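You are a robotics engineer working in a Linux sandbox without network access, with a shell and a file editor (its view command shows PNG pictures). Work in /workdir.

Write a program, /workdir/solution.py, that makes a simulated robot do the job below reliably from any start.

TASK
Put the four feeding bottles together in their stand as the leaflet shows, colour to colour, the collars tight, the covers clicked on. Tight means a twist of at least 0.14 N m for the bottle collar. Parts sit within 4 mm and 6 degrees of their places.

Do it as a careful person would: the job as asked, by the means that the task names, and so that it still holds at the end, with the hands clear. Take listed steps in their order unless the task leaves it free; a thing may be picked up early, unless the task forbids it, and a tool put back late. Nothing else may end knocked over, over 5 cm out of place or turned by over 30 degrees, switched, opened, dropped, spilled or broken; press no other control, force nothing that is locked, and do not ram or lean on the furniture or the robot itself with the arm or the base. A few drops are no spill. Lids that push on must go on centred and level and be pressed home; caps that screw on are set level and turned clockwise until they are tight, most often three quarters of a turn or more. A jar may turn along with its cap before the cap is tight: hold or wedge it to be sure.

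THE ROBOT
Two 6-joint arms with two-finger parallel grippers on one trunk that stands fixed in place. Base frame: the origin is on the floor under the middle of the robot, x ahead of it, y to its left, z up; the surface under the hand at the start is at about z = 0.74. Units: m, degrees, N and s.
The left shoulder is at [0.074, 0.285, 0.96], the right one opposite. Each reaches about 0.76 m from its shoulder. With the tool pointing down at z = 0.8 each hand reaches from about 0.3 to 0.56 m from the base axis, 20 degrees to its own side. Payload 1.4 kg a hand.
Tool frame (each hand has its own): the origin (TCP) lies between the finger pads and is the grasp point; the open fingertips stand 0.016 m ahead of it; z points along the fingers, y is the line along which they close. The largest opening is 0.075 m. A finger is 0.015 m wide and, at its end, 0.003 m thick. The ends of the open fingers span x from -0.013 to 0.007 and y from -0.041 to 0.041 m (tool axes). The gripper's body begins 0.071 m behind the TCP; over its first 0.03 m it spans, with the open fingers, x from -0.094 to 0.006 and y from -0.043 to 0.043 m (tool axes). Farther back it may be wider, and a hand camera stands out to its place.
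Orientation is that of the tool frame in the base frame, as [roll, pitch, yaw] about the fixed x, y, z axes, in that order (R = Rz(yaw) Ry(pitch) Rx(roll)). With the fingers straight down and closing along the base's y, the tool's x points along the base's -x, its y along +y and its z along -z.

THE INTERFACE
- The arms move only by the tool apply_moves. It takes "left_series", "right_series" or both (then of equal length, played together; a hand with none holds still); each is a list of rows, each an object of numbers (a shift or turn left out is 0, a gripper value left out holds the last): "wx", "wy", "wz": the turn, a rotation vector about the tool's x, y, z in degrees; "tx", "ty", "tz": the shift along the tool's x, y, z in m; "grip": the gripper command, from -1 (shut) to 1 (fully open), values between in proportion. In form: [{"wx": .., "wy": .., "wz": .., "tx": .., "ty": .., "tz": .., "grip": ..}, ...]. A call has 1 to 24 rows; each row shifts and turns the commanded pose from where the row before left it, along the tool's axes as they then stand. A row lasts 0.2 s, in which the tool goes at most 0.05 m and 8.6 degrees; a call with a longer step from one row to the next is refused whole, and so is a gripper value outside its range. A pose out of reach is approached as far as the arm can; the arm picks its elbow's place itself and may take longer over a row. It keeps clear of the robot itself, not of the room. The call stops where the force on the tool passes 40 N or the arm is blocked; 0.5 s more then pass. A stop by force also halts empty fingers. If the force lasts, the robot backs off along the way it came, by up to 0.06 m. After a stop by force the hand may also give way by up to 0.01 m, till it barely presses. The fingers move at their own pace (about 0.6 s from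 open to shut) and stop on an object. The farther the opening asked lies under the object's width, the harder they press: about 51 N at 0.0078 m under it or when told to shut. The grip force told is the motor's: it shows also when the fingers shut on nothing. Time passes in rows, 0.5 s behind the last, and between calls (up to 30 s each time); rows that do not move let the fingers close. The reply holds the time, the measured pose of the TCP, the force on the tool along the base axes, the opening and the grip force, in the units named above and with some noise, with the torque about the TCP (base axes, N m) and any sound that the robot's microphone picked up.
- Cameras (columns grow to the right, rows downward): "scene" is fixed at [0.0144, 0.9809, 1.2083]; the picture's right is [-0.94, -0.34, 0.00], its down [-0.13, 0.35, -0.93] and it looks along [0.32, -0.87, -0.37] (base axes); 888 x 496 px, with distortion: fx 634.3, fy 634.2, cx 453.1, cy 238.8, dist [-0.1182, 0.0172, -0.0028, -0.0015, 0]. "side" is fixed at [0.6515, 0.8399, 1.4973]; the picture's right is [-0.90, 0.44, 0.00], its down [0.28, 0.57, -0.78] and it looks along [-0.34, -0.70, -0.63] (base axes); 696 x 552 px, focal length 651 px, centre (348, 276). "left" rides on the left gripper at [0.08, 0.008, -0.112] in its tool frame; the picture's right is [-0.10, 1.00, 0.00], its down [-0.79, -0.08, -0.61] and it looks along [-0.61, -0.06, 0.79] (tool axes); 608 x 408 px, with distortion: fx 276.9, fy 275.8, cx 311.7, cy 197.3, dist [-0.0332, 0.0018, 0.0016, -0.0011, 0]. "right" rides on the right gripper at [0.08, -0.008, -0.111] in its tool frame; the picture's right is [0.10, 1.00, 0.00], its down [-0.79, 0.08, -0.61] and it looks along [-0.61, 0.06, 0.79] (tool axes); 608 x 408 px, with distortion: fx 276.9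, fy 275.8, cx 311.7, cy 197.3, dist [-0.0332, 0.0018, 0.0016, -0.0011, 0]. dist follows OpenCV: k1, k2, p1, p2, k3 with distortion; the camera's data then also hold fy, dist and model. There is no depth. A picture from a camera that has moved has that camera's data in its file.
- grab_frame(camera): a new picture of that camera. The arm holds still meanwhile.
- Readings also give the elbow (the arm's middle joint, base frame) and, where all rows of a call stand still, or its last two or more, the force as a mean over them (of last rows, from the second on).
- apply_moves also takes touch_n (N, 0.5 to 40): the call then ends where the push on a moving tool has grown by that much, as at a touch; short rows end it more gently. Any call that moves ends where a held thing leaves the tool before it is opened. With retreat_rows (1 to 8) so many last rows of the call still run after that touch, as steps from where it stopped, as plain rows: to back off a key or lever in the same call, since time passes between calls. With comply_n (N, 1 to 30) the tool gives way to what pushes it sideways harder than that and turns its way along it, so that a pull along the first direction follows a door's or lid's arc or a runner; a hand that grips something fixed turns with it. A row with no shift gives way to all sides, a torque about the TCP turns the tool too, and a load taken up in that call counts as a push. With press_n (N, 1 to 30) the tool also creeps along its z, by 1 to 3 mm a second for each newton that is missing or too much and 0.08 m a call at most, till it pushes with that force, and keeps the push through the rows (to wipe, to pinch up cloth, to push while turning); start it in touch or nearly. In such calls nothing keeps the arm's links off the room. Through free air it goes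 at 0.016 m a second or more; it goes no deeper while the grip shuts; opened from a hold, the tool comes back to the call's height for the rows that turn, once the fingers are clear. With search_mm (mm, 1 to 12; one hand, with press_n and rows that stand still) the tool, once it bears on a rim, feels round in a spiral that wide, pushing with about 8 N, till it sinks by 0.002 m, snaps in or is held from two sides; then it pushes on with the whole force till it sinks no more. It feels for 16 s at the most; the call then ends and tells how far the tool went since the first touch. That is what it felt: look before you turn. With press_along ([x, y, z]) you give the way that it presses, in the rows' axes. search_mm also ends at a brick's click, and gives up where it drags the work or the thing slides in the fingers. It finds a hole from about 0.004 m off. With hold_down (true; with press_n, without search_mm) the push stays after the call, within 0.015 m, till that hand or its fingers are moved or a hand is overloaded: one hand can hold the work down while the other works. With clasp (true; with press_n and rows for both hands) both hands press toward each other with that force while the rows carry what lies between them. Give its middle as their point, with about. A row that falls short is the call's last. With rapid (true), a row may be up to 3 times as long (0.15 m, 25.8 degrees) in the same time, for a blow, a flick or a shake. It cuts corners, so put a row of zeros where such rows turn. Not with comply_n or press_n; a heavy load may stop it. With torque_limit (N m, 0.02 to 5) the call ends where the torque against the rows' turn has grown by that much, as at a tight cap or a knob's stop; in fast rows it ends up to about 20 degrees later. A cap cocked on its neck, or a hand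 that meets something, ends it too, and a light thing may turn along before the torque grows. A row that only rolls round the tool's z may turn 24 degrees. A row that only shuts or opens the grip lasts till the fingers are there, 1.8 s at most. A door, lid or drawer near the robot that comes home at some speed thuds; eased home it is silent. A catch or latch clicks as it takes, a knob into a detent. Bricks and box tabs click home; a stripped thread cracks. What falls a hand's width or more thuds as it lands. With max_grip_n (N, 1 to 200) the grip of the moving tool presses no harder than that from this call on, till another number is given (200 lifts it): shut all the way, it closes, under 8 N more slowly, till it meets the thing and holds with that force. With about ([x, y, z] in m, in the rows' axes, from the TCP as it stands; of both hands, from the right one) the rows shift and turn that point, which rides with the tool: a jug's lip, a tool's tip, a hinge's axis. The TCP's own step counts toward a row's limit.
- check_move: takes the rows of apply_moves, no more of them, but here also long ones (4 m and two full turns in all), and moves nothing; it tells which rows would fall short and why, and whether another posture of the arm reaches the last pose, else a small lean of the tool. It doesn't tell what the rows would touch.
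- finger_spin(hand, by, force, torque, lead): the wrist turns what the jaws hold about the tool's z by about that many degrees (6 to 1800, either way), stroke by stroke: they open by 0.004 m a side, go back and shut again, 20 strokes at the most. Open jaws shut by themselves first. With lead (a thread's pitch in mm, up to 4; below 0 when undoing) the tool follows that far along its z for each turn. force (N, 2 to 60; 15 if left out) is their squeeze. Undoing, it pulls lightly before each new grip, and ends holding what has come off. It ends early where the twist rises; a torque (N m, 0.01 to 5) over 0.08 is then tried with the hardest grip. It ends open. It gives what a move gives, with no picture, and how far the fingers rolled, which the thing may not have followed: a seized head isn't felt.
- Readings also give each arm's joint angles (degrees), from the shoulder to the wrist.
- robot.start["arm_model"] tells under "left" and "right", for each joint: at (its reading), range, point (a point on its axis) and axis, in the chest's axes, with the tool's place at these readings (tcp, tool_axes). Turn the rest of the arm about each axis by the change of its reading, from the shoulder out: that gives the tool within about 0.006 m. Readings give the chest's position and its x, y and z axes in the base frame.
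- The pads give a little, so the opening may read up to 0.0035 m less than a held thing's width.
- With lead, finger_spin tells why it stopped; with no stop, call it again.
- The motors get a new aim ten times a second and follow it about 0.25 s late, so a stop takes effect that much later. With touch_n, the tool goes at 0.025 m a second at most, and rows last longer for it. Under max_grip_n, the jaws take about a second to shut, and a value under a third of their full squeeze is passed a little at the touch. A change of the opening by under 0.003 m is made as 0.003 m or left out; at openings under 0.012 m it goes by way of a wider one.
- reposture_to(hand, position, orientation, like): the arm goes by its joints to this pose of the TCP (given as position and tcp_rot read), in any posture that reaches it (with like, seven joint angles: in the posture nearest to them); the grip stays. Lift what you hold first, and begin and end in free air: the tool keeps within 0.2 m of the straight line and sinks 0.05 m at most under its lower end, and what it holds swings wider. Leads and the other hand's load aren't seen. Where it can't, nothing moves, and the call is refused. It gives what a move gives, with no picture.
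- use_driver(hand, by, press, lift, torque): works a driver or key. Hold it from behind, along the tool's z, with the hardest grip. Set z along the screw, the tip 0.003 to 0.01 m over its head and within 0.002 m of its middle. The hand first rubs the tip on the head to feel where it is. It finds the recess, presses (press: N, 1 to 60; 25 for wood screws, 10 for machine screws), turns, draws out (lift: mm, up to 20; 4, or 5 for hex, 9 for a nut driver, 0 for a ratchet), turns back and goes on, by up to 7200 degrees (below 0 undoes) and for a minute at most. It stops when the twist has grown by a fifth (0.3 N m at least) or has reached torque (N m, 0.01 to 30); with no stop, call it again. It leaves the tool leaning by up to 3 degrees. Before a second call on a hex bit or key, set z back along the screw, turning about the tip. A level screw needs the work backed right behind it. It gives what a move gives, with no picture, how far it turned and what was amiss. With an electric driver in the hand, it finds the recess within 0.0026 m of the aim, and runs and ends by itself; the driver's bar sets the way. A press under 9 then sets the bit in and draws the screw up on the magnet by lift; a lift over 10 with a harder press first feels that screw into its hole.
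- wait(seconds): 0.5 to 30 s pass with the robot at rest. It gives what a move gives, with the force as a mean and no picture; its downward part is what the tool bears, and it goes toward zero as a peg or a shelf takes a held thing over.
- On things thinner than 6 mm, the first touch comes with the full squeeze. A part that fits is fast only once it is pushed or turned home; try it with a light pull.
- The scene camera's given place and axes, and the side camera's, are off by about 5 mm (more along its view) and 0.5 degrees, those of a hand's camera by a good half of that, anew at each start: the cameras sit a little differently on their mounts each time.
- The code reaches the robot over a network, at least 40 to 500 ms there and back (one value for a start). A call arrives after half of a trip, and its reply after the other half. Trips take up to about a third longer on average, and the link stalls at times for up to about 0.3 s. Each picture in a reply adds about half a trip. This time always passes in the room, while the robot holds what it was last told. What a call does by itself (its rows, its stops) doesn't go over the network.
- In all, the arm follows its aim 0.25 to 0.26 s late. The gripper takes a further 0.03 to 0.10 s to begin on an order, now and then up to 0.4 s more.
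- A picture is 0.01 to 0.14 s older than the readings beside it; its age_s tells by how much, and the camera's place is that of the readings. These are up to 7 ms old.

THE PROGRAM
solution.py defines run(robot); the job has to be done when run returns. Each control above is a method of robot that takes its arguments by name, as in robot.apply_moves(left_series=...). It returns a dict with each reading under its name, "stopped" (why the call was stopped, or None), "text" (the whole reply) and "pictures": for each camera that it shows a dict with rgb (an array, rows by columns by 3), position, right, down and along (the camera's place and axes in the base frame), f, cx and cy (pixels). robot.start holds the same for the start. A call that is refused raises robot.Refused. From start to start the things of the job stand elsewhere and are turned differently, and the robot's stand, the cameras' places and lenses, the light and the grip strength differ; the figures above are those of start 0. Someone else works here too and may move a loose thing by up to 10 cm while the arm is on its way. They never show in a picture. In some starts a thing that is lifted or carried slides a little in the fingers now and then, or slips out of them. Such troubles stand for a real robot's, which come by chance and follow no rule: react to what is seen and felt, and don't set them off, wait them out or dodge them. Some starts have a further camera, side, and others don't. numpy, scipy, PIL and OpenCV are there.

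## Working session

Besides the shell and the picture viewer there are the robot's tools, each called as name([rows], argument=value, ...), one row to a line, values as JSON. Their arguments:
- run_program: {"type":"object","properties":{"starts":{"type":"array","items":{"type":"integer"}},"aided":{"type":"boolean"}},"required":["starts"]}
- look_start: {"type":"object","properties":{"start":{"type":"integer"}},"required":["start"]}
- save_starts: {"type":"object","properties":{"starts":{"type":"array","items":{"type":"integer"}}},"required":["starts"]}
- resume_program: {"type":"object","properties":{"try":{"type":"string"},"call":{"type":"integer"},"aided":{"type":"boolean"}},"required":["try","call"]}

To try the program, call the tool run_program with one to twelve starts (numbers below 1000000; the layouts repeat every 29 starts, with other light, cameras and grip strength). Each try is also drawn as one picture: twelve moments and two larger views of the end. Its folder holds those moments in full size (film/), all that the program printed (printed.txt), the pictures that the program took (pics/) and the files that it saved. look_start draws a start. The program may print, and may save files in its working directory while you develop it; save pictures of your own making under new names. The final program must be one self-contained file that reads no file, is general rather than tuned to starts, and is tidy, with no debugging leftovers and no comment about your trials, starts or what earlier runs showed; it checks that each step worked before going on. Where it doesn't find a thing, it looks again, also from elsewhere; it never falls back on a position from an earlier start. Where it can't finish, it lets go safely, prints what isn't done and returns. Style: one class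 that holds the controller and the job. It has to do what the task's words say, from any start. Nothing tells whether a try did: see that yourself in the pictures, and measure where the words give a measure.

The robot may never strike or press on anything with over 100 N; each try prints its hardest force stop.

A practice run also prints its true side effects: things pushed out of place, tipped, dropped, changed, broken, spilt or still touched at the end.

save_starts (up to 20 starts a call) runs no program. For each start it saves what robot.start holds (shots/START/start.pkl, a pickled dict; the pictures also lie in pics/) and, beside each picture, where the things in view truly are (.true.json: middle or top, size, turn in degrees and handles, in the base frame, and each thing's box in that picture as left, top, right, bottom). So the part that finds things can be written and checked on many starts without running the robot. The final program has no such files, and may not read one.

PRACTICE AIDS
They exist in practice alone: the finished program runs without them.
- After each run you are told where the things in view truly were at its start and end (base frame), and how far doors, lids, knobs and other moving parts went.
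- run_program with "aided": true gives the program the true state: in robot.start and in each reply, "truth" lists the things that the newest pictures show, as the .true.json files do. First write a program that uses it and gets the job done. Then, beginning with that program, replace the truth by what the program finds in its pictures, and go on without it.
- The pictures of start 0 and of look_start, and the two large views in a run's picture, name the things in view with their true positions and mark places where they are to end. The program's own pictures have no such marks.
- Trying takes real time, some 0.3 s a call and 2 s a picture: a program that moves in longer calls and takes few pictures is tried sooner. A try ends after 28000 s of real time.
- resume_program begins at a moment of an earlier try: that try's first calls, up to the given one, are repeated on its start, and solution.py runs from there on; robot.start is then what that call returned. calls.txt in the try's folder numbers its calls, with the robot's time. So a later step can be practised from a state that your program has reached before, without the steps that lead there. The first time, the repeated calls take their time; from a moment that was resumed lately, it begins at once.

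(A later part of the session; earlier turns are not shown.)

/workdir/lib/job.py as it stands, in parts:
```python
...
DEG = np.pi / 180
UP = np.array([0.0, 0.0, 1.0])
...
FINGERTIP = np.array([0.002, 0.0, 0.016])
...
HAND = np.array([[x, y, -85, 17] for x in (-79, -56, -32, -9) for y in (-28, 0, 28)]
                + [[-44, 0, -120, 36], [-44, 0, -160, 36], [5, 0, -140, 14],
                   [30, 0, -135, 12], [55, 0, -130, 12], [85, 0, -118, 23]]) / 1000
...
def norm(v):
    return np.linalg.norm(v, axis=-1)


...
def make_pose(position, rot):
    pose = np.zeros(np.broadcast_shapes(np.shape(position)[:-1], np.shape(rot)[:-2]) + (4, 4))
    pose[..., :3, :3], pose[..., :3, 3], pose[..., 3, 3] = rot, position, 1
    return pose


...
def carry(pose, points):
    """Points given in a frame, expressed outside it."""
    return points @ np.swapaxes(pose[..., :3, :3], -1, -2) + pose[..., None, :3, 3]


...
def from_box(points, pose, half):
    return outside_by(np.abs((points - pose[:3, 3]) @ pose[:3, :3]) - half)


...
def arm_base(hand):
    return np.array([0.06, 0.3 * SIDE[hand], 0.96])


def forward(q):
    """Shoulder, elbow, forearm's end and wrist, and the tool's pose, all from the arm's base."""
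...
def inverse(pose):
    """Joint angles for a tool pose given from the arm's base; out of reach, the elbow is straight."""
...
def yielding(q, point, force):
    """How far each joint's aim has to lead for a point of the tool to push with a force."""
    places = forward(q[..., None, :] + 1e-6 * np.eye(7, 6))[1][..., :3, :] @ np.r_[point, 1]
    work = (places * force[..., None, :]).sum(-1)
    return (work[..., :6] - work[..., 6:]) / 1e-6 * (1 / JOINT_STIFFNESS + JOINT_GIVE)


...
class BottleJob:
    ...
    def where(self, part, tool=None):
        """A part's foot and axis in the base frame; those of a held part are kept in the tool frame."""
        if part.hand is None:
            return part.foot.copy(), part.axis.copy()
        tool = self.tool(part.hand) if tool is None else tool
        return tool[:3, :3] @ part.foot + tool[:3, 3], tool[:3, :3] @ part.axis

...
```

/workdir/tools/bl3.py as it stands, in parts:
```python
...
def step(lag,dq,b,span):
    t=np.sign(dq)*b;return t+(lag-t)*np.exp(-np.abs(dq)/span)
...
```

```bash
cd /workdir; sed -n 1579,1625p runs/040_start93/log.txt | cut -c1-250 | grep -v "look\|VERIFY\|grab"; grep -n "stopped in\|heard" runs/040_start93/log.txt | grep -v torque_limit | cut -c1-220
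```

```text
  #1298 2299.9 wait seconds=0.5 [0.5591, 0.0311, 0.9596] [-179.4, 39.6, 179.7] F[0.3, -0.9, -0.1] T[-0.03, 0.02, 0.0] g59.8/0 [0.2214, -0.5207, 1.017] [179.8, 9.6, 125.1] F[-0.5, 0.1, 0.4] T[0.01, 0.02, 0.02] g65.7/0 stops so far: 5 stops so far=5
  #1299 2301.3 left_series=2 [0.5543, 0.0339, 0.9931] [178.5, 37.5, 178.6] F[-2.9, 3.2, -1.2] T[-0.08, 0.03, -0.01] g59.8/0 stops so far: 5 stops so far=5
  #1300 2302.7 wait seconds=0.5 [0.5534, 0.0349, 0.9892] [178.2, 36.9, 178.4] F[1.5, 0.0, 0.3] T[0.0, 0.0, 0.01] g59.8/0 [0.2214, -0.5207, 1.017] [179.8, 9.6, 125.1] F[-0.4, -0.2, -0.2] T[0.04, -0.01, 0.0] g65.7/0 stops so far: 5 stops so far=5
CHECKPOINT 1300 1300
STEP cover2y ring yellow setbacks 3 t 2303 cpu 173 [591.28  41.57 871.15] [0.01 0.   1.  ]
  #1301 2307.5 left_series=1 max_grip_n=20 [0.5521, 0.035, 0.9905] [178.4, 37.0, 178.7] F[1.0, -0.7, -0.4] T[-0.02, 0.01, -0.03] g0.0/0 stops so far: 5 stops so far=5
  #1302 2309.7 left_series=6 [0.5837, 0.0483, 0.9737] [-179.6, 40.7, 139.6] F[3.8, -1.6, 1.4] T[0.02, 0.05, 0.07] g0.0/0 stops so far: 5 stops so far=5
  #1304 2312.3 left_series=3 [0.5842, 0.0455, 0.9482] [-179.4, 41.1, 139.1] F[10.2, -3.9, 2.2] T[0.04, 0.05, -0.02] g0.0/0 stops so far: 5 stops so far=5
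  #1305 2313.4 left_series=1 [0.5853, 0.0461, 0.9472] [-179.5, 41.4, 139.4] F[3.0, -1.5, 1.3] T[0.03, 0.03, 0.01] g0.0/0 stops so far: 5 stops so far=5
  #1306 2314.9 left_series=3 [0.5888, 0.0441, 0.9425] [-179.9, 42.4, 139.0] F[-1.2, 0.8, 0.8] T[-0.01, -0.02, 0.01] g0.0/0 stops so far: 5 stops so far=5
  #1307 2316.9 left_series=5 [0.5858, 0.0469, 0.9384] [-179.4, 41.3, 139.3] F[-4.2, 1.9, 8.3] T[-0.04, -0.09, 0.02] g0.0/0 stops so far: 5 stops so far=5
  #1308 2318.8 left_series=5 [0.5834, 0.0473, 0.9339] [-179.4, 40.5, 139.4] F[-1.5, 0.2, 16.7] T[-0.01, -0.02, 0.02] g0.0/0 stops so far: 5 stops so far=5
  #1309 2321.2 left_series=5 [0.5906, 0.0418, 0.9407] [179.7, 43.2, 138.6] F[-3.1, 0.5, 0.6] T[-0.06, -0.08, -0.03] g0.0/0 heard: snap stops so far: 6 stopped in row 5 (left hand): the arm was blocked (hand on something outside); the commanded pose i
  #1310 2323.2 left_series=5 [0.5868, 0.0462, 0.9414] [180.0, 41.3, 139.1] F[-0.7, 0.0, 2.1] T[-0.04, -0.02, -0.02] g0.0/0 stops so far: 6 stops so far=6
  #1311 2324.7 left_series=3 [0.5804, 0.0514, 0.9642] [-179.4, 37.6, 140.0] F[-2.5, 1.3, -1.1] T[-0.03, -0.06, 0.01] g0.0/0 stops so far: 6 stops so far=6
  GOMISS 19
  #1312 2326.2 left_series=1 max_grip_n=200 [0.581, 0.0521, 0.964] [-179.4, 37.2, 139.9] F[-0.7, -0.5, -0.9] T[-0.05, -0.04, 0.0] g59.5/0 stops so far: 6 stops so far=6
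  #1314 2328.5 left_series=1 max_grip_n=200 [0.5802, 0.0522, 0.9598] [-179.2, 36.9, 140.0] F[2.2, -0.7, -0.3] T[0.05, 0.01, 0.0] g73.5/0 stops so far: 6 stops so far=6
  #1315 2333.0 left_series=18 [0.2179, 0.518, 1.0274] [178.9, 10.1, -124.6] F[0.2, 0.7, 1.0] T[0.02, 0.01, 0.01] g73.5/0 stops so far: 6 stops so far=6
  #1316 2334.5 right_series=1 max_grip_n=200 [0.2214, -0.5207, 1.017] [179.8, 9.6, 125.1] F[0.2, 0.6, 0.7] T[-0.02, -0.02, 0.01] g74.7/0 stops so far: 6 stops so far=6
END t 2334 cpu 174 pics 228 calls 1316 not done []
1319:  #1085 1926.2 left_series=4 [0.5861, 0.2197, 0.9291] [-179.7, 29.3, 169.2] F[-0.7, 0.6, 25.2] T[0.0, -0.08, -0.04] g0.0/43 heard: snap heard=snap
1406:  #1155 2044.9 left_series=4 [0.5946, 0.1292, 0.9411] [-179.5, 35.7, 159.3] F[1.1, 0.6, 1.2] T[-0.03, -0.09, 0.04] g0.3/0 heard: snap stops so far: 1 stopped in row 4 (left hand): the arm was blocked (hand on someth
1463:  #1202 2126.1 right_series=5 [0.5931, -0.0536, 0.9455] [-172.1, 48.7, -104.3] F[-5.2, -1.8, 0.3] T[0.06, -0.07, 0.04] g0.0/0 heard: snap stops so far: 2 stopped in row 5 (right hand): the arm was blocked (hand on s
1526:  #1255 2219.2 left_series=5 [0.5879, 0.0414, 0.9435] [-178.3, 42.7, 170.7] F[-2.1, 2.1, -0.2] T[-0.02, -0.1, 0.03] g0.0/0 stops so far: 3 stopped in row 5 (left hand): the arm was blocked (hand on something outside
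1547:  #1272 2248.9 left_series=5 [0.5895, 0.0384, 0.9444] [-177.8, 43.1, 170.8] F[0.1, 0.2, -0.3] T[-0.03, -0.07, 0.01] g0.0/0 stops so far: 4 stopped in row 5 (left hand): the arm was blocked (hand on something outside
1571:  #1292 2289.9 left_series=5 [0.5913, 0.0402, 0.945] [179.8, 44.0, 138.4] F[-0.2, 0.0, -0.2] T[-0.07, -0.08, -0.02] g0.0/0 stops so far: 5 stopped in row 5 (left hand): the arm was blocked (hand on something outside
1592:  #1309 2321.2 left_series=5 [0.5906, 0.0418, 0.9407] [179.7, 43.2, 138.6] F[-3.1, 0.5, 0.6] T[-0.06, -0.08, -0.03] g0.0/0 heard: snap stops so far: 6 stopped in row 5 (left hand): the arm was blocked (hand on somet
```

```bash
cd /workdir; cat > /tmp/an_click.py <<'E'
import sys,glob,re;sys.path.insert(0,'/workdir/lib')
from job import *
rows=[]
for f in sorted(glob.glob('/workdir/runs/0[2-4]*/log.txt')):
    L=open(f).read().split('\n');step=None;k=0;base=None
    for l in L:
        if l.startswith('STEP'): step=l.split()[1]
        m=re.match(r'  #(\d+) \S+ (left|right)_series=(\d+) \[(.*?)\] \[(.*?)\] F\[(.*?)\] T\[(.*?)\] g0\.0',l)
        if step and step.startswith('cover') and m and ('blocked' in l or 'snap' in l):
            h=m[2];p=np.array(eval(m[4]));r=Rotation.from_euler('xyz',eval(m[5]),degrees=True).as_matrix()
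            q=inverse(make_pose(p-arm_base(h),r))
            y=yielding(q,FINGERTIP,-16*UP)
            d=(forward(q+y)[1]-forward(q)[1])[:3,3]
            rows.append(('B' if 'blocked' in l else 's',f.split('/')[3],m[1],m[3],h,round(norm((p-arm_base(h))[:2]),3),round(np.arccos(-r[2,2])/DEG),(y/DEG).round(1),round(norm(d)*1e3),m[6]))
for r in rows:
    if r[0]=='B' or r[8]>85: print(*r)
print(len(rows))
E
python3 /tmp/an_click.py
```

```text
s 028_start35 1244 4 left 0.535 27 [ 0.   6.4  4.3  7.6 -0.3  0. ] 98 -2.2, 0.5, 24.4
s 028_start35 1364 4 left 0.548 31 [0.  6.6 4.5 9.1 1.5 0.1] 109 -1.5, -0.2, 25.3
B 028_start35 1536 5 right 0.584 48 [ 0.   7.   4.9 11.9 -6.9 -0.4] 135 -2.9, -1.6, 0.7
s 028_start41 956 4 right 0.517 26 [ 0.   6.2  4.2  7.   0.  -0. ] 93 -3.1, -0.5, 25.0
s 028_start41 1213 4 left 0.509 23 [ 0.   6.   4.1  6.  -0.5  0.2] 86 -4.7, 1.5, 22.9
B 028_start55 1225 4 right 0.487 22 [ 0.   5.8  4.   5.3 -0.1 -0. ] 79 -1.9, -0.3, 2.0
B 028_start55 1360 6 right 0.485 22 [ 0.   5.8  4.   5.4  0.2 -0.1] 79 2.1, 1.1, 4.3
B 028_start55 1378 6 right 0.487 22 [ 0.   5.8  4.   5.5 -0.  -0. ] 80 0.6, 0.1, 0.7
B 028_start55 1396 6 right 0.488 23 [ 0.   5.8  4.   5.6  0.  -0.1] 81 3.6, 2.6, 3.8
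s 029_start60 866 4 left 0.51 26 [ 0.   6.1  4.2  7.  -0.6  0.2] 92 -1.3, 0.7, 24.3
s 029_start60 960 4 right 0.496 25 [ 0.   5.9  4.1  6.5 -0.  -0. ] 87 -1.6, 0.1, 18.0
B 029_start64 1262 5 right 0.578 49 [ 0.   6.9  4.8 11.7  7.2  0.3] 133 -4.7, -1.3, 0.1
B 029_start64 1329 5 left 0.588 43 [ 0.   7.1  5.  13.3 -2.4  0. ] 141 -2.5, 2.1, 1.1
s 029_start70 980 4 right 0.52 27 [ 0.   6.2  4.3  7.7  0.1 -0.1] 98 -4.2, -1.7, 24.2
s 040_start124 1121 4 left 0.501 26 [0.  6.  4.2 6.9 0.3 0. ] 90 -1.0, 0.7, 25.2
s 040_start124 1166 4 right 0.5 24 [ 0.   5.9  4.1  6.  -0.5  0.1] 86 -3.5, -1.2, 23.7
s 040_start124 1235 4 left 0.535 29 [ 0.   6.4  4.4  8.4  0.4 -0. ] 104 -1.2, 1.2, 24.6
s 040_start89 866 4 left 0.507 25 [ 0.   6.   4.2  6.7 -0.5  0.1] 90 -4.0, 1.5, 24.6
s 040_start93 1085 4 left 0.532 29 [ 0.   6.4  4.4  8.5 -0.3  0. ] 103 -0.7, 0.6, 25.2
B 040_start93 1202 5 right 0.587 49 [ 0.   7.   4.9 12.3  6.8  0.4] 137 -5.2, -1.8, 0.3
B 040_start93 1255 5 left 0.588 43 [ 0.   7.1  5.1 13.5  2.1  0.1] 141 -2.1, 2.1, -0.2
B 040_start93 1272 5 left 0.591 43 [ 0.   7.1  5.1 13.7  2.   0.1] 143 0.1, 0.2, -0.3
B 040_start93 1292 5 left 0.591 44 [ 0.   7.1  5.1 13.8 -2.4 -0. ] 144 -0.2, 0.0, -0.2
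B 040_start93 1309 5 left 0.59 43 [ 0.   7.1  5.1 13.6 -2.3 -0. ] 143 -3.1, 0.5, 0.6
s 040_start94 960 4 left 0.506 26 [ 0.   6.   4.2  6.9 -1.1  0. ] 91 -1.4, 0.9, 26.7
s 040_start99 1067 4 left 0.504 24 [ 0.   6.   4.1  5.9 -0.9  0.1] 86 -2.9, 0.8, 25.0
s 040_start99 1119 4 left 0.531 30 [ 0.   6.3  4.4  8.7 -0.2  0.2] 105 -3.9, 0.9, 23.1
119
```

```bash
cd /workdir; grep -n "STEP vent\|PLAN.*vent\|TROUBLE vent" runs/040_start88/log.txt | cut -c1-220; cat tools/why.py; cat runs/0[2-4]*/log.txt | grep "heard: snap" | sed 's/.*F\[\([^]]*\)\].*/\1/' | awk -F, '{print int($3/4)*4}' | sort -n | uniq -c; grep -h "would meet" runs/0[2-4]*/log.txt | cut -c1-100,150-260 | head -40
```

```text
218:STEP vent3p ring pink setbacks 0 t 315 cpu 95 [175.91 175.5  743.02] [0.81 0.56 0.16]
219: PLAN 3.9 vent3p left h90 z [-0.32 -0.03 -0.95] lean 65 None cpu 0.7
251:STEP vent1p ring green setbacks 0 t 347 cpu 97 [ 193.54 -217.33  743.98] [0.07 0.99 0.14]
252: PLAN 5.0 vent1p right h90 z [-0.34 -0.19 -0.92] lean 70 None cpu 1.1
262:TROUBLE vent1p RuntimeError('the right arm was stopped: it is out of reach') ['bring', 'pick', 'glide', 'go', 'go']
267:STEP vent1p ring green setbacks 1 t 367 cpu 99 [ 193.56 -216.97  744.09] [0.07 0.99 0.14]
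268: PLAN 5.5 vent1p right h90 z [-0.34 -0.02 -0.94] lean 80 None cpu 1.1
276:TROUBLE vent1p RuntimeError('the right arm was stopped: it is out of reach') ['bring', 'pick', 'glide', 'go', 'go']
281:STEP vent1p ring green setbacks 2 t 378 cpu 101 [ 193.54 -216.92  744.15] [0.07 0.99 0.14]
282: PLAN 6.7 vent1p right h90 z [-0.34 -0.19 -0.92] lean 70 None cpu 1.1
290:TROUBLE vent1p RuntimeError('the right arm was stopped: it is out of reach') ['bring', 'pick', 'glide', 'go', 'go']
295:STEP vent0p ring blue setbacks 0 t 388 cpu 103 [600.23  31.13 744.16] [-0.95  0.27  0.14]
296: PLAN 10.6 vent0p left h80 z [ 0.07 -0.65 -0.76] lean 70 (array([0.4 , 0.23, 0.74]), array([0.  , 0.99, 0.14])) cpu 3.4
329:STEP vent0p ring blue setbacks 0.5 t 427 cpu 108 [395.62 233.91 744.44] [-0.    0.99  0.14]
330: PLAN 4.0 vent0p left h90 z [ 0.   -0.21 -0.98] lean 70 None cpu 0.9
370:STEP vent2p ring yellow setbacks 0 t 467 cpu 111 [513.55 -18.41 744.78] [0.99 0.08 0.14]
371: PLAN 11.9 vent2p right h80 z [ 0.19  0.77 -0.6 ] lean 100 (array([0.32, 0.22, 0.74]), array([0.99, 0.  , 0.14])) cpu 4.4
409:STEP vent2p ring yellow setbacks 0.5 t 512 cpu 117 [317.77 221.14 744.52] [ 0.99 -0.02  0.14]
410: PLAN 3.9 vent2p left h90 z [-0.12  0.   -0.99] lean 75 None cpu 1.0
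447:STEP vent1p ring green setbacks 3 t 551 cpu 120 [ 194.41 -219.27  744.29] [0.07 0.99 0.14]
448: PLAN 6.9 vent1p right h90 z [-0.34 -0.02 -0.94] lean 80 None cpu 1.2
457:TROUBLE vent1p RuntimeError('the right arm was stopped: it is out of reach') ['bring', 'pick', 'settle', 'glide', 'go', 'go']
462:STEP vent1p ring green setbacks 4 t 572 cpu 121 [ 194.07 -219.07  744.37] [0.07 0.99 0.14]
463: PLAN 8.1 vent1p right h90 z [-0.34 -0.2  -0.92] lean 70 None cpu 1.2
471:TROUBLE vent1p RuntimeError('the right arm was stopped: it is out of reach') ['bring', 'pick', 'glide', 'go', 'go']
476:STEP vent1p ring green setbacks 5 t 582 cpu 123 [ 194.6  -219.28  744.34] [0.07 0.99 0.14]
477: PLAN 7.4 vent1p left h90 z [-0.34 -0.2  -0.92] lean 70 (array([0.4 , 0.23, 0.74]), array([0.  , 0.99, 0.14])) cpu 1.4
511:STEP vent1p ring green setbacks 5.5 t 620 cpu 126 [396.4  233.8  744.44] [-0.02  0.99  0.14]
512: PLAN 3.9 vent1p left h90 z [ 0.01 -0.2  -0.98] lean 70 None cpu 1.0
"""why.py run start name : why a part can't be picked (after the earlier kinds are fitted)"""
import sys;sys.path.insert(0,'/workdir/lib');sys.path.insert(0,'/workdir/tools')
from dev import *
os.chdir('/tmp')
def load(run,s,ck=None):
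    class Rb: start=pickle.load(open('/workdir/shots/%d/start.pkl'%(s%29),'rb'));Refused=KeyError
    J=Dev(Rb());J.keep=0;J.log=lambda *a:None
    f=f'/workdir/runs/{run}_start{s}/ck_{ck}.pkl' if ck else sorted(glob.glob(f'/workdir/runs/{run}_start{s}/ck_*.pkl'),key=os.path.getmtime)[0]
    J.unpack(pickle.load(open(f,'rb')));J.surveyed=True
    if J.work_area is None: feet=np.array([p.foot for p in J.parts if p.known]);J.work_area=feet.min(0)+.04,feet.max(0)
    if J.parts[4].ring is None or not ck:
        J.share_out()
        for p in J.parts: p.setbacks=0
    return J
def limiter(J,hand,q,gap,skip=()):
    c,r=J.balls(hand,q[None],gap);c=c[0];R={'table':c[:,2]-TABLE+.003}
    for n,(kind,foot,axis) in [(J.nm(p),(p.kind,p.foot,p.axis)) for p in J.parts if p.known and not any(p is o for o in skip)]+[('post%d'%i,p) for i,p in enumerate(J.posts)]:
        o=c-foot;al=o@axis;out=norm(o-al[:,None]*axis)
        R[n]=np.min([outside_by(np.stack([out-ra,np.maximum(s-al,al-e)],-1)) for ra,s,e in HULLS[kind]],0)
    for n,b in {**J.boxes,'stand':J.stand()}.items(): R[n]=from_box(c,*b)
    n=min(R,key=lambda n:(R[n]-r).min());return n,(R[n]-r).argmin()
def why(J,hand,poses,ways,gap,skip=()):
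    P=poses.reshape(-1,4,4);W=np.broadcast_to(ways,poses.shape[:-2]+(3,)).reshape(-1,3);ok=P[:,2,2]<.2;P=P[ok];W=W[ok]
    q=J.solve(hand,shifted(P[:,None],np.array([[0],[.2],[.55],[1]])*W[:,None]));m=np.minimum(q-JOINT_LOW,JOINT_HIGH-q)
    m0=m[:,0].min(1);mm=m.min((1,2));i=mm.argmax()
    o='  %s at-grip ok %d, with way %d (best margin %.0f joint %d)'%(hand,(m0>1.5*DEG).sum(),(mm>1.5*DEG).sum(),mm[i]/DEG,m[i].min(0).argmin())
    ok=mm>1.5*DEG
    if ok.any():
        room=np.array([J.clearance(hand,q[ok,k],parked(other_hand(hand)),gap,skip=skip) for k in range(4)]);i=room.min(0).argmax();k=room[:,i].argmin()
        o+=' best room %.1f at stage %d %s z %s'%(room[k,i]*1e3,k,limiter(J,hand,q[ok][i,k],gap,skip),P[ok][i,:3,2])
    print(o)
def whypart(J,p):
    print(J.nm(p),p.foot*1e3,p.axis,'ring',p.ring.foot*1e3)
    for g in GRIPS[p.kind]:
        print(' grip',g.height);poses=poses_round(p.foot+g.height*p.axis,p.axis,LEANS,PINCH+[0,0,g.short])
        for h in SIDE: why(J,h,poses,-STANDOFF*poses[...,:3,2],g.opening)
    g=GRIPS[p.kind][0];print(' fit');poses=poses_round(J.seat(p)[0]+g.height*UP,UP,LEANS,PINCH)
    for h in SIDE: why(J,h,poses,HANDLING[p.kind].pauses[0]*UP,g.opening,[p])
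if __name__=='__main__':
    J=load(sys.argv[1],int(sys.argv[2]))
    while p:=J.next_part():
        if p.lost: p.setbacks=99;continue
        seat=J.seat(p)[0]
        if J.plan(p,seat).cost==np.inf: whypart(J,p)
        J.set_part(p,seat,UP,.001,.01);p.fitted=p.done=True
     10 0
      3 12
     33 16
     24 20
     74 24
  #58 99.8 left_series=6 [0.1953, 0.2743, 0.9274] [-178.6, 16.6, 151.5] F[2.7, -1.1, 2.3] T[0.0, -0.hed as far as the arm can: row 5 (row 5: the arm would meet the robot's body; short by 0.004 m and 1.0 degrees)
  #195 313.2 right_series=8 [0.1984, -0.378, 0.93] [179.7, 18.1, 164.3] F[0.2, -1.4, 3.0] T[0.01, 0.ched as far as the arm can: row 7 (row 7: the arm would meet the robot's body; short by 0.004 m and 1.0 degrees
  #220 305.2 left_series=13 [0.2107, 0.1537, 0.9206] [-176.9, 28.5, 145.8] F[0.9, 0.2, 0.7] T[0.0, 0ched as far as the arm can: row 12 (row 12: the arm would meet the robot's body; short by 0.024 m and 7.0 degre
  #2293 3899.5 left_series=11 [0.2269, 0.2455, 0.942] [-179.3, 22.0, 169.9] F[1.6, -0.7, 1.0] T[0.02roached as far as the arm can: row 10 (row 10: the arm would meet the robot's body; short by 0.026 m and 3.0 de
  #214 450.9 right_series=2 [0.1981, -0.1145, 0.7705] [160.1, -3.5, -87.0] F[1.4, -0.3, 1.3] T[-0.02pproached as far as the arm can: row 2 (row 2: the arm would meet the robot's body; short by 0.006 m and 0.0 de
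  #215 452.1 right_series=1 [0.1978, -0.1151, 0.7701] [160.0, -3.5, -87.0] F[-0.2, 0.0, 1.0] T[-0.01pproached as far as the arm can: row 1 (row 1: the arm would meet the robot's body; short by 0.007 m and 0.0 de
  #216 453.4 right_series=1 [0.1978, -0.1151, 0.7701] [160.0, -3.5, -87.0] F[1.4, -0.9, 1.0] T[-0.01pproached as far as the arm can: row 1 (row 1: the arm would meet the robot's body; short by 0.006 m and 1.0 de
  #217 454.6 right_series=1 [0.1978, -0.1151, 0.7701] [160.0, -3.5, -87.0] F[0.9, -0.6, 0.2] T[-0.03roached as far as the arm can: row 1 (row 1: the arm would meet the robot's body; short by 0.006 m and 1.0 degr
  #218 455.8 right_series=1 [0.1978, -0.1151, 0.7701] [160.0, -3.5, -87.0] F[0.4, 0.4, -1.0] T[-0.01approached as far as the arm can: row 1 (row 1: the arm would meet the robot's body; short by 0.007 m and 1.0 d
  #219 457.0 right_series=1 [0.1977, -0.1151, 0.7701] [160.0, -3.5, -87.0] F[-0.2, -0.2, 0.0] T[0.0,proached as far as the arm can: row 1 (row 1: the arm would meet the robot's body; short by 0.007 m and 1.0 deg
  #220 458.3 right_series=1 [0.1977, -0.1151, 0.7701] [160.0, -3.5, -87.0] F[0.9, -1.1, 0.5] T[0.01,proached as far as the arm can: row 1 (row 1: the arm would meet the robot's body; short by 0.006 m and 1.0 deg
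  #221 459.4 right_series=1 [0.1977, -0.1151, 0.7701] [160.0, -3.5, -87.0] F[0.3, 0.3, 0.2] T[-0.04,oached as far as the arm can: row 1 (row 1: the arm would meet the robot's body; short by 0.006 m and 1.0 degre
  #666 1025.6 left_series=7 [0.2134, 0.2845, 0.9342] [-179.2, 32.4, 153.2] F[1.0, 2.2, 1.7] T[-0.03,roached as far as the arm can: row 6 (row 6: the arm would meet the robot's body; short by 0.025 m and 4.0 degr
  #1025 1707.9 right_series=7 [0.2127, -0.3827, 0.9383] [-178.8, 21.0, 161.0] F[1.2, -1.4, 1.5] T[0.approached as far as the arm can: row 6 (row 6: the arm would meet the robot's body; short by 0.006 m and 1.0 d
  #353 563.5 left_series=7 [0.2181, 0.3711, 0.9344] [-180.0, 20.3, -165.7] F[3.3, -0.1, 0.8] T[0.07,roached as far as the arm can: row 6 (row 6: the arm would meet the robot's body; short by 0.009 m and 1.0 degr
  #355 566.0 left_series=6 [0.2182, 0.3711, 0.9344] [-180.0, 20.3, -165.7] F[1.3, 0.2, 0.7] T[0.05, oached as far as the arm can: row 1 (row 1: the arm would meet the robot's body; short by 0.036 m and 4.0 degre
  #1125 1560.8 right_series=5 [0.2844, -0.245, 0.7679] [179.3, 15.6, -160.2] F[-1.0, -0.5, -1.0] T[0ch, approached as far as the arm can: row 4 (row 4: the arm would meet the robot's body; short by 0.009 m and 2
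  #328 448.8 right_series=1 [0.2143, 0.1238, 0.7713] [169.0, 8.1, -81.6] F[-0.3, 0.1, 0.3] T[-0.02, proached as far as the arm can: row 1 (row 1: the arm would meet the robot's body; short by 0.003 m and 0.0 deg
  #212 362.9 right_series=2 [0.2018, -0.1107, 0.782] [159.6, -8.1, -84.6] F[0.4, 0.1, 0.8] T[-0.04, ached as far as the arm can: row 1 (row 1: the arm would meet the robot's body; short by 0.007 m and 0.0 degree
  #222 374.1 right_series=2 [0.1968, -0.1174, 0.7704] [160.2, 1.1, -88.4] F[1.2, -0.2, 0.5] T[-0.03,proached as far as the arm can: row 2 (row 2: the arm would meet the robot's body; short by 0.004 m and 0.0 deg
  #231 384.4 right_series=2 [0.2015, -0.1117, 0.7836] [159.4, -8.5, -84.2] F[0.7, -0.5, 0.6] T[-0.04pproached as far as the arm can: row 1 (row 1: the arm would meet the robot's body; short by 0.01 m and 0.0 deg
  #360 568.0 right_series=1 [0.1968, -0.1174, 0.7694] [160.5, 0.9, -88.2] F[0.3, -0.3, 0.1] T[0.0, 0oached as far as the arm can: row 1 (row 1: the arm would meet the robot's body; short by 0.005 m and 0.0 degre
  #369 578.2 right_series=2 [0.2014, -0.1099, 0.7843] [159.4, -8.4, -84.3] F[-0.9, -2.5, 2.2] T[-0.0pproached as far as the arm can: row 1 (row 1: the arm would meet the robot's body; short by 0.01 m and 0.0 deg
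```

```bash
cd /workdir; cat > /tmp/an_body.py <<'E'
import sys,glob,re;sys.path.insert(0,'/workdir/lib')
from job import *
box=(make_pose([0,0,0.8],np.eye(3)),np.array([0.17,0.44,0.062]))
rows=[]
for f in sorted(glob.glob('/workdir/runs/0[1-4]*/log.txt')):
    for l in open(f):
        m=re.match(r'  #(\d+) \S+ (left|right)_series=(\d+) (?:max_grip_n=\S+ )?\[(.*?)\] \[(.*?)\] F\[(.*?)\] T\[(.*?)\] g([\d.]+)',l)
        if not m: continue
        p=np.array(eval(m[4]))
        if p[0]>0.31 or p[2]>0.88: continue
        r=Rotation.from_euler('xyz',eval(m[5]),degrees=True).as_matrix();gap=float(m[8])/1e3
        T=make_pose(p,r)
        tips=from_box(carry(T,FINGERTIP+np.outer([-.5,.5],[0,gap,0])),*box).min()
        full=from_box(carry(T,FINGERTIP+np.outer([-.5,.5],[0,.075,0])),*box).min()
        body=(from_box(carry(T,HAND[:-1,:3]),*box)-HAND[:-1,3]).min()
        cam=(from_box(carry(T,HAND[-1:,:3]),*box)-HAND[-1,3]).min()
        rows.append((round(tips*1e3,1),round(full*1e3,1),round(body*1e3,1),round(cam*1e3,1),'X' if 'would meet' in l else ' ',f.split('/')[3],m[1],m[2],m[4],m[5],m[8]))
seen=set()
for key in (0,2,3):
    print('--',key);n=0
    for r in sorted(rows,key=lambda r:r[key]):
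        k=(key,r[5],int(r[6])//15,r[4])
        if k in seen: continue
        seen.add(k);print(*r);n+=1
        if n>13: break
E
python3 /tmp/an_body.py
```

```text
-- 0
-1.8 -14.9 38.7 73.8   040_start88 225 right 0.1957, -0.117, 0.8206 160.0, 0.8, -88.3 47.0
-0.9 -13.8 9.3 48.0   040_start88 359 right 0.1968, -0.1174, 0.7693 160.5, 0.9, -88.2 47.5
-0.9 -13.8 9.3 48.0 X 040_start88 360 right 0.1968, -0.1174, 0.7694 160.5, 0.9, -88.2 47.5
-0.7 -13.8 10.1 48.4 X 040_start88 222 right 0.1968, -0.1174, 0.7704 160.2, 1.1, -88.4 47.0
0.2 -12.8 9.0 53.0 X 028_start30 219 right 0.1977, -0.1151, 0.7701 160.0, -3.5, -87.0 47.3
0.2 -12.7 36.2 72.9   040_start88 363 right 0.1979, -0.1176, 0.8169 160.2, 0.7, -88.2 47.5
1.0 -12.1 16.1 50.1   029_start38 254 right 0.1986, 0.0628, 0.7709 158.7, 5.2, -89.5 46.9
3.0 -10.1 17.7 50.7   029_start38 255 right 0.2006, 0.0632, 0.7704 159.1, 5.7, -89.8 46.9
4.3 -8.8 8.9 67.7 X 040_start88 231 right 0.2015, -0.1117, 0.7836 159.4, -8.5, -84.2 47.0
4.5 -8.6 19.9 59.8   040_start88 219 right 0.202, -0.1179, 0.7886 160.1, 0.9, -88.5 47.0
5.9 -14.2 8.2 51.3   028_start30 222 right 0.1964, -0.1152, 0.769 159.9, -3.4, -87.2 32.2
7.6 -5.5 12.7 71.7   040_start88 209 right 0.2048, -0.11, 0.7887 159.9, -7.9, -84.7 47.0
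9.1 7.8 28.2 23.5   034_start43 306 left 0.1864, 0.4392, 0.7652 -168.2, -14.0, 173.2 38.1
9.9 -3.1 26.0 56.9   040_start88 381 left 0.2077, -0.12, 0.7699 -158.3, 9.7, 90.8 47.0
-- 2
17.9 -13.5 2.4 9.4   029_start84 237 right 0.1955, 0.0928, 0.7623 168.2, -2.3, -106.3 7.9
12.7 -12.3 2.8 10.8   040_start113 233 right 0.1966, 0.0918, 0.7644 168.7, -2.3, -106.4 21.7
102.1 100.5 4.3 165.6   024_start0 287 right 0.2727, 0.0276, 0.7651 168.7, -1.1, -6.2 47.1
102.9 100.5 4.7 166.1   029_start29 177 right 0.2728, 0.0238, 0.7648 168.5, -0.9, -6.3 32.2
18.5 5.0 8.0 59.1 X 029_start29 328 right 0.2143, 0.1238, 0.7713 169.0, 8.1, -81.6 47.1
18.6 5.1 8.1 59.2   029_start29 326 right 0.2144, 0.1238, 0.7714 169.0, 8.1, -81.6 47.1
5.9 -14.2 8.2 51.3   028_start30 222 right 0.1964, -0.1152, 0.769 159.9, -3.4, -87.2 32.2
40.4 13.9 8.4 26.6   028_start51 531 left 0.2217, -0.0189, 0.7674 -178.4, 16.8, 92.7 22.0
4.3 -8.8 8.9 67.7 X 040_start88 231 right 0.2015, -0.1117, 0.7836 159.4, -8.5, -84.2 47.0
0.2 -12.8 9.0 53.0 X 028_start30 219 right 0.1977, -0.1151, 0.7701 160.0, -3.5, -87.0 47.3
4.0 -8.9 9.0 67.8 X 040_start88 369 right 0.2014, -0.1099, 0.7843 159.4, -8.4, -84.3 47.5
40.6 14.9 9.3 27.9   040_start109 380 left 0.2227, -0.0213, 0.7674 -178.5, 16.9, 92.4 23.6
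-0.9 -13.8 9.3 48.0   040_start88 359 right 0.1968, -0.1174, 0.7693 160.5, 0.9, -88.2 47.5
101.1 99.5 9.5 169.7   024_start0 284 right 0.272, 0.0316, 0.7917 169.0, -1.1, -6.7 47.1
-- 3
108.6 103.8 24.1 -15.0 X 028_start55 1125 right 0.2844, -0.245, 0.7679 179.3, 15.6, -160.2 46.7
100.6 98.2 36.4 -1.2   028_start30 441 right 0.2751, -0.4618, 0.7688 -179.2, 11.7, 142.4 45.9
103.1 103.4 25.3 -0.3   029_start38 812 right 0.2265, -0.5278, 0.7737 179.7, 15.8, 107.0 66.1
28.7 18.4 23.1 -0.2   029_start32 322 left 0.2108, 0.1948, 0.7606 170.5, -5.7, -150.0 32.3
35.5 23.1 39.6 3.4   028_start51 430 left 0.2203, 0.2457, 0.7723 -159.0, -1.6, 141.0 32.3
69.9 59.3 44.0 3.9   028_start41 249 left 0.2513, 0.3391, 0.7616 -168.4, -0.8, 149.6 31.9
39.0 38.4 23.8 4.4   034_start44 645 left 0.2133, 0.0114, 0.7612 -179.8, -7.6, 178.7 22.3
39.4 39.1 24.5 4.9   034_start44 644 left 0.2141, 0.0113, 0.7617 -180.0, -7.6, 178.6 46.5
30.9 20.3 27.0 5.5   040_start112 884 left 0.2215, -0.0492, 0.7619 -179.1, -7.1, 130.7 47.0
31.6 20.9 27.9 5.8   030_start54 729 left 0.2224, -0.049, 0.7614 -178.8, -7.2, 129.9 46.9
34.8 25.7 33.8 6.2   029_start54 634 left 0.2232, -0.0478, 0.7632 -178.4, -7.4, 139.7 46.6
58.3 46.2 40.3 6.9   040_start94 193 left 0.2405, 0.1745, 0.7623 -179.4, -6.5, 145.8 32.0
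40.6 26.1 24.1 7.5   040_start113 260 right 0.223, 0.0514, 0.7648 -171.3, -8.3, -138.1 32.2
39.6 25.1 23.7 7.8   029_start84 262 right 0.2221, 0.054, 0.7646 -171.3, -8.7, -138.2 32.1
```

```bash
cd /workdir; cat > /tmp/an_body2.py <<'E'
import sys,glob,re;sys.path.insert(0,'/workdir/lib')
from job import *
box=(make_pose([0,0,0.8],np.eye(3)),np.array([0.17,0.44,0.062]))
T=[];X=[];N=[]
for f in sorted(glob.glob('/workdir/runs/0[1-4]*/log.txt')):
    for l in open(f):
        m=re.match(r'  #(\d+) \S+ (left|right)_series=(\d+) (?:max_grip_n=\S+ )?\[(.*?)\] \[(.*?)\] F\[(.*?)\] T\[(.*?)\] g([\d.]+)',l)
        if not m: continue
        p=np.array(eval(m[4]))
        if p[0]>0.31 or p[2]>0.88: continue
        x='would meet' in l
        if x and p[0]>.25: continue
        T.append(make_pose(p,Rotation.from_euler('xyz',eval(m[5]),degrees=True).as_matrix()));X.append(x);N.append((f.split('/')[3],m[1]))
T=np.array(T);X=np.array(X);res=[]
for x in np.arange(-.07,.021,.005):
  for z in np.arange(-.13,0,.005):
    d=from_box(carry(T,np.array([[x,0,z]]))[:,0],*box)
    res.append((d[X].max()-d[~X].min(),x,z,d[X].min(),d[X].max(),d[~X].min(),N[np.where(~X)[0][d[~X].argmin()]]))
for r in sorted(res)[:12]: print(*np.round(np.array(r[:6])*1e3,1),r[6])
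for c in ([-.044,0,-.085],[-.044,0,-.07],[-.03,0,-.06]):
    d=from_box(carry(T,np.array([c]))[:,0],*box);print(c,(d[X]*1e3).round(1),[(round(d[i]*1e3,1),N[i]) for i in np.argsort(d) if not X[i]][:14:2])
E
python3 /tmp/an_body2.py
```

```text
2.7 -50.0 -85.0 53.6 55.6 52.9 ('028_start30', '222')
2.7 -50.0 -80.0 52.0 53.9 51.2 ('028_start30', '222')
2.9 -45.0 -90.0 55.5 57.7 54.9 ('028_start30', '222')
2.9 -45.0 -85.0 53.8 56.0 53.2 ('028_start30', '222')
3.1 -45.0 -80.0 52.1 54.5 51.4 ('028_start30', '222')
3.1 -40.0 -85.0 53.9 56.5 53.4 ('028_start30', '222')
3.2 -50.0 -75.0 50.3 52.7 49.5 ('028_start30', '222')
3.3 -40.0 -90.0 55.6 58.2 54.9 ('028_start51', '531')
3.5 -40.0 -80.0 52.3 55.2 51.7 ('028_start30', '222')
3.6 -45.0 -95.0 57.1 59.4 55.9 ('028_start51', '531')
3.7 -45.0 -75.0 50.4 53.5 49.7 ('028_start30', '222')
3.9 -50.0 -70.0 48.6 51.7 47.8 ('028_start30', '222')
[-0.044, 0, -0.085] [54.4 54.3 54.3 54.3 54.3 54.2 54.2 54.2 55.7 56.1 54.4 55.7 53.8 55.7] [(np.float64(53.2), ('028_start30', '222')), (np.float64(54.7), ('034_start44', '533')), (np.float64(54.9), ('034_start44', '534')), (np.float64(55.4), ('028_start51', '529')), (np.float64(55.7), ('040_start109', '380')), (np.float64(55.8), ('029_start29', '327')), (np.float64(55.9), ('040_start113', '236'))]
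[-0.044, 0, -0.07] [49.4 49.2 49.2 49.2 49.2 49.1 49.1 49.1 52.6 51.1 49.3 50.6 48.8 50.6] [(np.float64(48.1), ('028_start30', '222')), (np.float64(49.8), ('034_start44', '533')), (np.float64(51.0), ('028_start30', '223')), (np.float64(51.7), ('040_start88', '210')), (np.float64(51.9), ('040_start88', '229')), (np.float64(52.7), ('029_start29', '326')), (np.float64(52.7), ('029_start29', '325'))]
[-0.03, 0, -0.06] [46.7 46.5 46.5 46.5 46.5 46.4 46.4 46.4 52.5 49.1 46.3 48.7 45.9 48.6] [(np.float64(45.4), ('028_start30', '222')), (np.float64(46.4), ('029_start84', '237')), (np.float64(47.0), ('029_start84', '238')), (np.float64(47.1), ('040_start113', '236')), (np.float64(47.8), ('040_start88', '226')), (np.float64(48.2), ('028_start30', '223')), (np.float64(48.3), ('040_start113', '234'))]
```

```bash
cd /workdir; for s in 103 109 87; do echo "=== $s"; grep -n "TROUBLE.*does not get" -B13 runs/040_start$s/log.txt | cut -c1-200 ; done
```

```text
=== 103
350-  #280 464.8 right_series=24 [0.3046, -0.4827, 1.0306] [175.1, 14.5, 151.3] F[2.0, -0.6, -0.5] T[-0.05, 0.0, -0.02] g68.3/0
351-  #281 466.5 right_series=5 [0.2188, -0.5189, 1.0195] [179.8, 9.5, 124.7] F[-0.4, -1.1, -0.6] T[0.0, -0.02, 0.05] g68.3/0
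352-  #282 467.3 left_series=1 max_grip_n=200 [0.2206, 0.52, 1.0215] [180.0, 10.7, -125.1] F[-0.8, 0.4, -0.1] T[0.03, -0.02, 0.02] g38.1/0
353-  #283 470.2 left_series=11 [0.2141, 0.2446, 0.827] [-170.7, -25.9, 179.4] F[-0.4, -0.1, 0.7] T[0.04, 0.02, -0.03] g38.1/0
354-  look 71 #284 left ring100 botg88 venp76 teay80 teay87 teay93 coly90
355-  #285 472.3 left_series=4 [0.202, 0.2379, 0.7936] [-171.3, -26.1, -179.3] F[-0.8, -0.3, 0.6] T[-0.01, 0.06, -0.05] g38.1/0
356-  #286 473.2 left_series=1 [0.2007, 0.2389, 0.7903] [-171.4, -26.2, -179.2] F[-0.1, 0.3, 1.1] T[0.02, 0.01, 0.03] g38.1/0
357-  look 72 #287 left venp74 teay70 teay93 coly62
358-  #288 474.8 left_series=2 [0.1938, 0.235, 0.772] [-171.3, -26.2, -179.2] F[0.7, 1.9, 6.1] T[-0.27, -0.57, 0.29] g38.1/0
359-  #289 475.6 left_series=1 [0.1939, 0.2351, 0.7721] [-171.3, -26.2, -179.2] F[-1.2, 1.9, 9.2] T[-0.2, -0.71, 0.22] g38.1/0
360-  #290 476.5 left_series=1 [0.1941, 0.2349, 0.7712] [-170.9, -25.7, -179.3] F[-0.3, 4.7, 12.5] T[-0.4, -1.0, 0.45] g37.8/0
361-  #291 477.4 left_series=1 [0.1943, 0.2351, 0.772] [-170.9, -26.2, -179.3] F[0.7, 5.1, 14.4] T[-0.41, -1.18, 0.37] g37.8/0
362-  #292 478.4 left_series=2 [0.1942, 0.2352, 0.7723] [-171.4, -26.3, -179.5] F[-1.4, 1.3, 0.5] T[-0.01, -0.07, 0.02] g38.1/0
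363:TROUBLE vent2p RuntimeError('the left hand does not get to its place') ['bring', 'pick', 'settle']
=== 109
345- VERIFY vent1p [-0.9  -0.29  0.56] [ 1.27  1.09 99.99] m0.98 s0.45 f0.00 TILT 0/1 ERR
346-CHECKPOINT 279 279
347-STEP vent2p ring blue setbacks 0 t 480 cpu 138 [157.67 301.36 732.99] [ 0.77 -0.53  0.34]
348- PLAN 29.1 vent2p left h90 z [-0.13 -0.11 -0.99] lean 67 None cpu 1.1
349- PLAN 29.1 vent2p left h90 z [-0.13 -0.11 -0.99] lean 67 None cpu 1.1
350-  #280 484.1 left_series=1 max_grip_n=200 [0.4385, -0.0123, 0.9324] [174.1, -70.1, 38.1] F[0.2, -0.1, -0.2] T[0.03, -0.06, 0.01] g47.3/0
351-  #281 489.2 left_series=22 [0.2336, 0.2568, 0.8367] [-169.8, -2.3, 144.4] F[1.8, -0.7, -0.7] T[0.0, -0.03, 0.0] g47.3/0
352-  look 81 #282 left venp85 teay78 teay70
353-  #283 491.0 left_series=4 [0.2305, 0.2528, 0.7983] [-170.1, -2.0, 144.3] F[0.6, 0.2, 1.1] T[0.03, 0.05, -0.01] g47.3/0
354-  look 82 #284 left venp85 teay53 teay50
355-  #285 492.7 left_series=3 [0.2282, 0.2492, 0.781] [-169.8, -2.0, 143.9] F[0.1, 2.4, 9.5] T[-0.28, -0.02, 0.02] g47.2/0
356-  #286 493.5 left_series=1 [0.2283, 0.2491, 0.7804] [-170.1, -2.3, 143.8] F[3.2, 5.9, 22.6] T[-0.75, -0.03, 0.07] g47.2/0
357-  #287 494.7 left_series=2 [0.2297, 0.2503, 0.787] [-170.3, -1.9, 143.7] F[-0.4, -0.9, -1.1] T[0.03, 0.01, -0.02] g47.3/0
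358:TROUBLE vent2p RuntimeError('the left hand does not get to its place') ['bring', 'pick', 'settle']
=== 87
138-  #117 215.2 left_series=2 [0.3751, 0.3897, 0.8267] [-179.8, 41.1, -108.5] F[-0.1, -0.5, 1.1] T[0.01, 0.03, -0.01] g68.5/0
139-  #118 216.2 left_series=1 [0.3772, 0.3915, 0.8249] [179.9, 41.1, -108.6] F[-0.9, -0.8, -0.7] T[0.0, 0.01, 0.01] g68.5/0
140-  #119 218.0 left_series=1 max_grip_n=30 [0.3794, 0.3913, 0.8255] [-179.9, 41.2, -108.8] F[0.2, 0.3, -0.4] T[0.01, 0.01, -0.03] g48.0/31
141-  #120 219.4 left_series=3 [0.3793, 0.3913, 0.856] [179.9, 41.1, -108.9] F[3.2, -0.8, -1.6] T[0.0, -0.07, 0.03] g48.0/31
142-  look 38 #121 left botp99 boty100
143- HOLD bottle0p [59.65  0.17 68.7 ] [-68.65  -0.73 -72.71] m0.99 s0.78 g48.0 TILT 0/1
144-  #122 225.8 left_series=24 [0.5021, -0.0927, 1.0773] [179.9, 57.5, 128.5] F[2.3, -2.7, 1.8] T[0.05, 0.07, 0.04] g48.0/30
145-  #123 227.8 left_series=6 [0.4852, -0.1237, 0.885] [-174.3, 42.6, 114.3] F[-0.8, 0.1, -1.2] T[0.05, 0.07, 0.05] g48.0/31
146-  look 39 #124 left rinp88 botp98 teay0 teay73 teay96 colp84 colg93 covb72 covy93
147- HOLD bottle0p [59.22  0.21 68.92] [-68.26  -0.91 -73.08] m0.98 s0.62 g48.0 TILT 0/0
148-  #125 229.7 left_series=1 [0.4856, -0.1216, 0.8848] [-174.3, 42.5, 114.4] F[8.5, -6.8, -0.3] T[0.03, 0.06, 0.04] g48.0/30
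149-  #126 230.7 left_series=1 [0.4829, -0.1221, 0.8839] [-174.2, 42.4, 114.1] F[-7.1, 4.5, -2.6] T[-0.05, -0.08, 0.0] g48.0/31
150-  #127 231.9 left_series=2 [0.4778, -0.1191, 0.8742] [-174.3, 42.2, 113.8] F[0.0, 0.8, -0.8] T[0.04, 0.02, 0.02] g48.0/31
151:TROUBLE bottle0p RuntimeError('the left hand does not get to its place') ['bring', 'put', 'settle']
```

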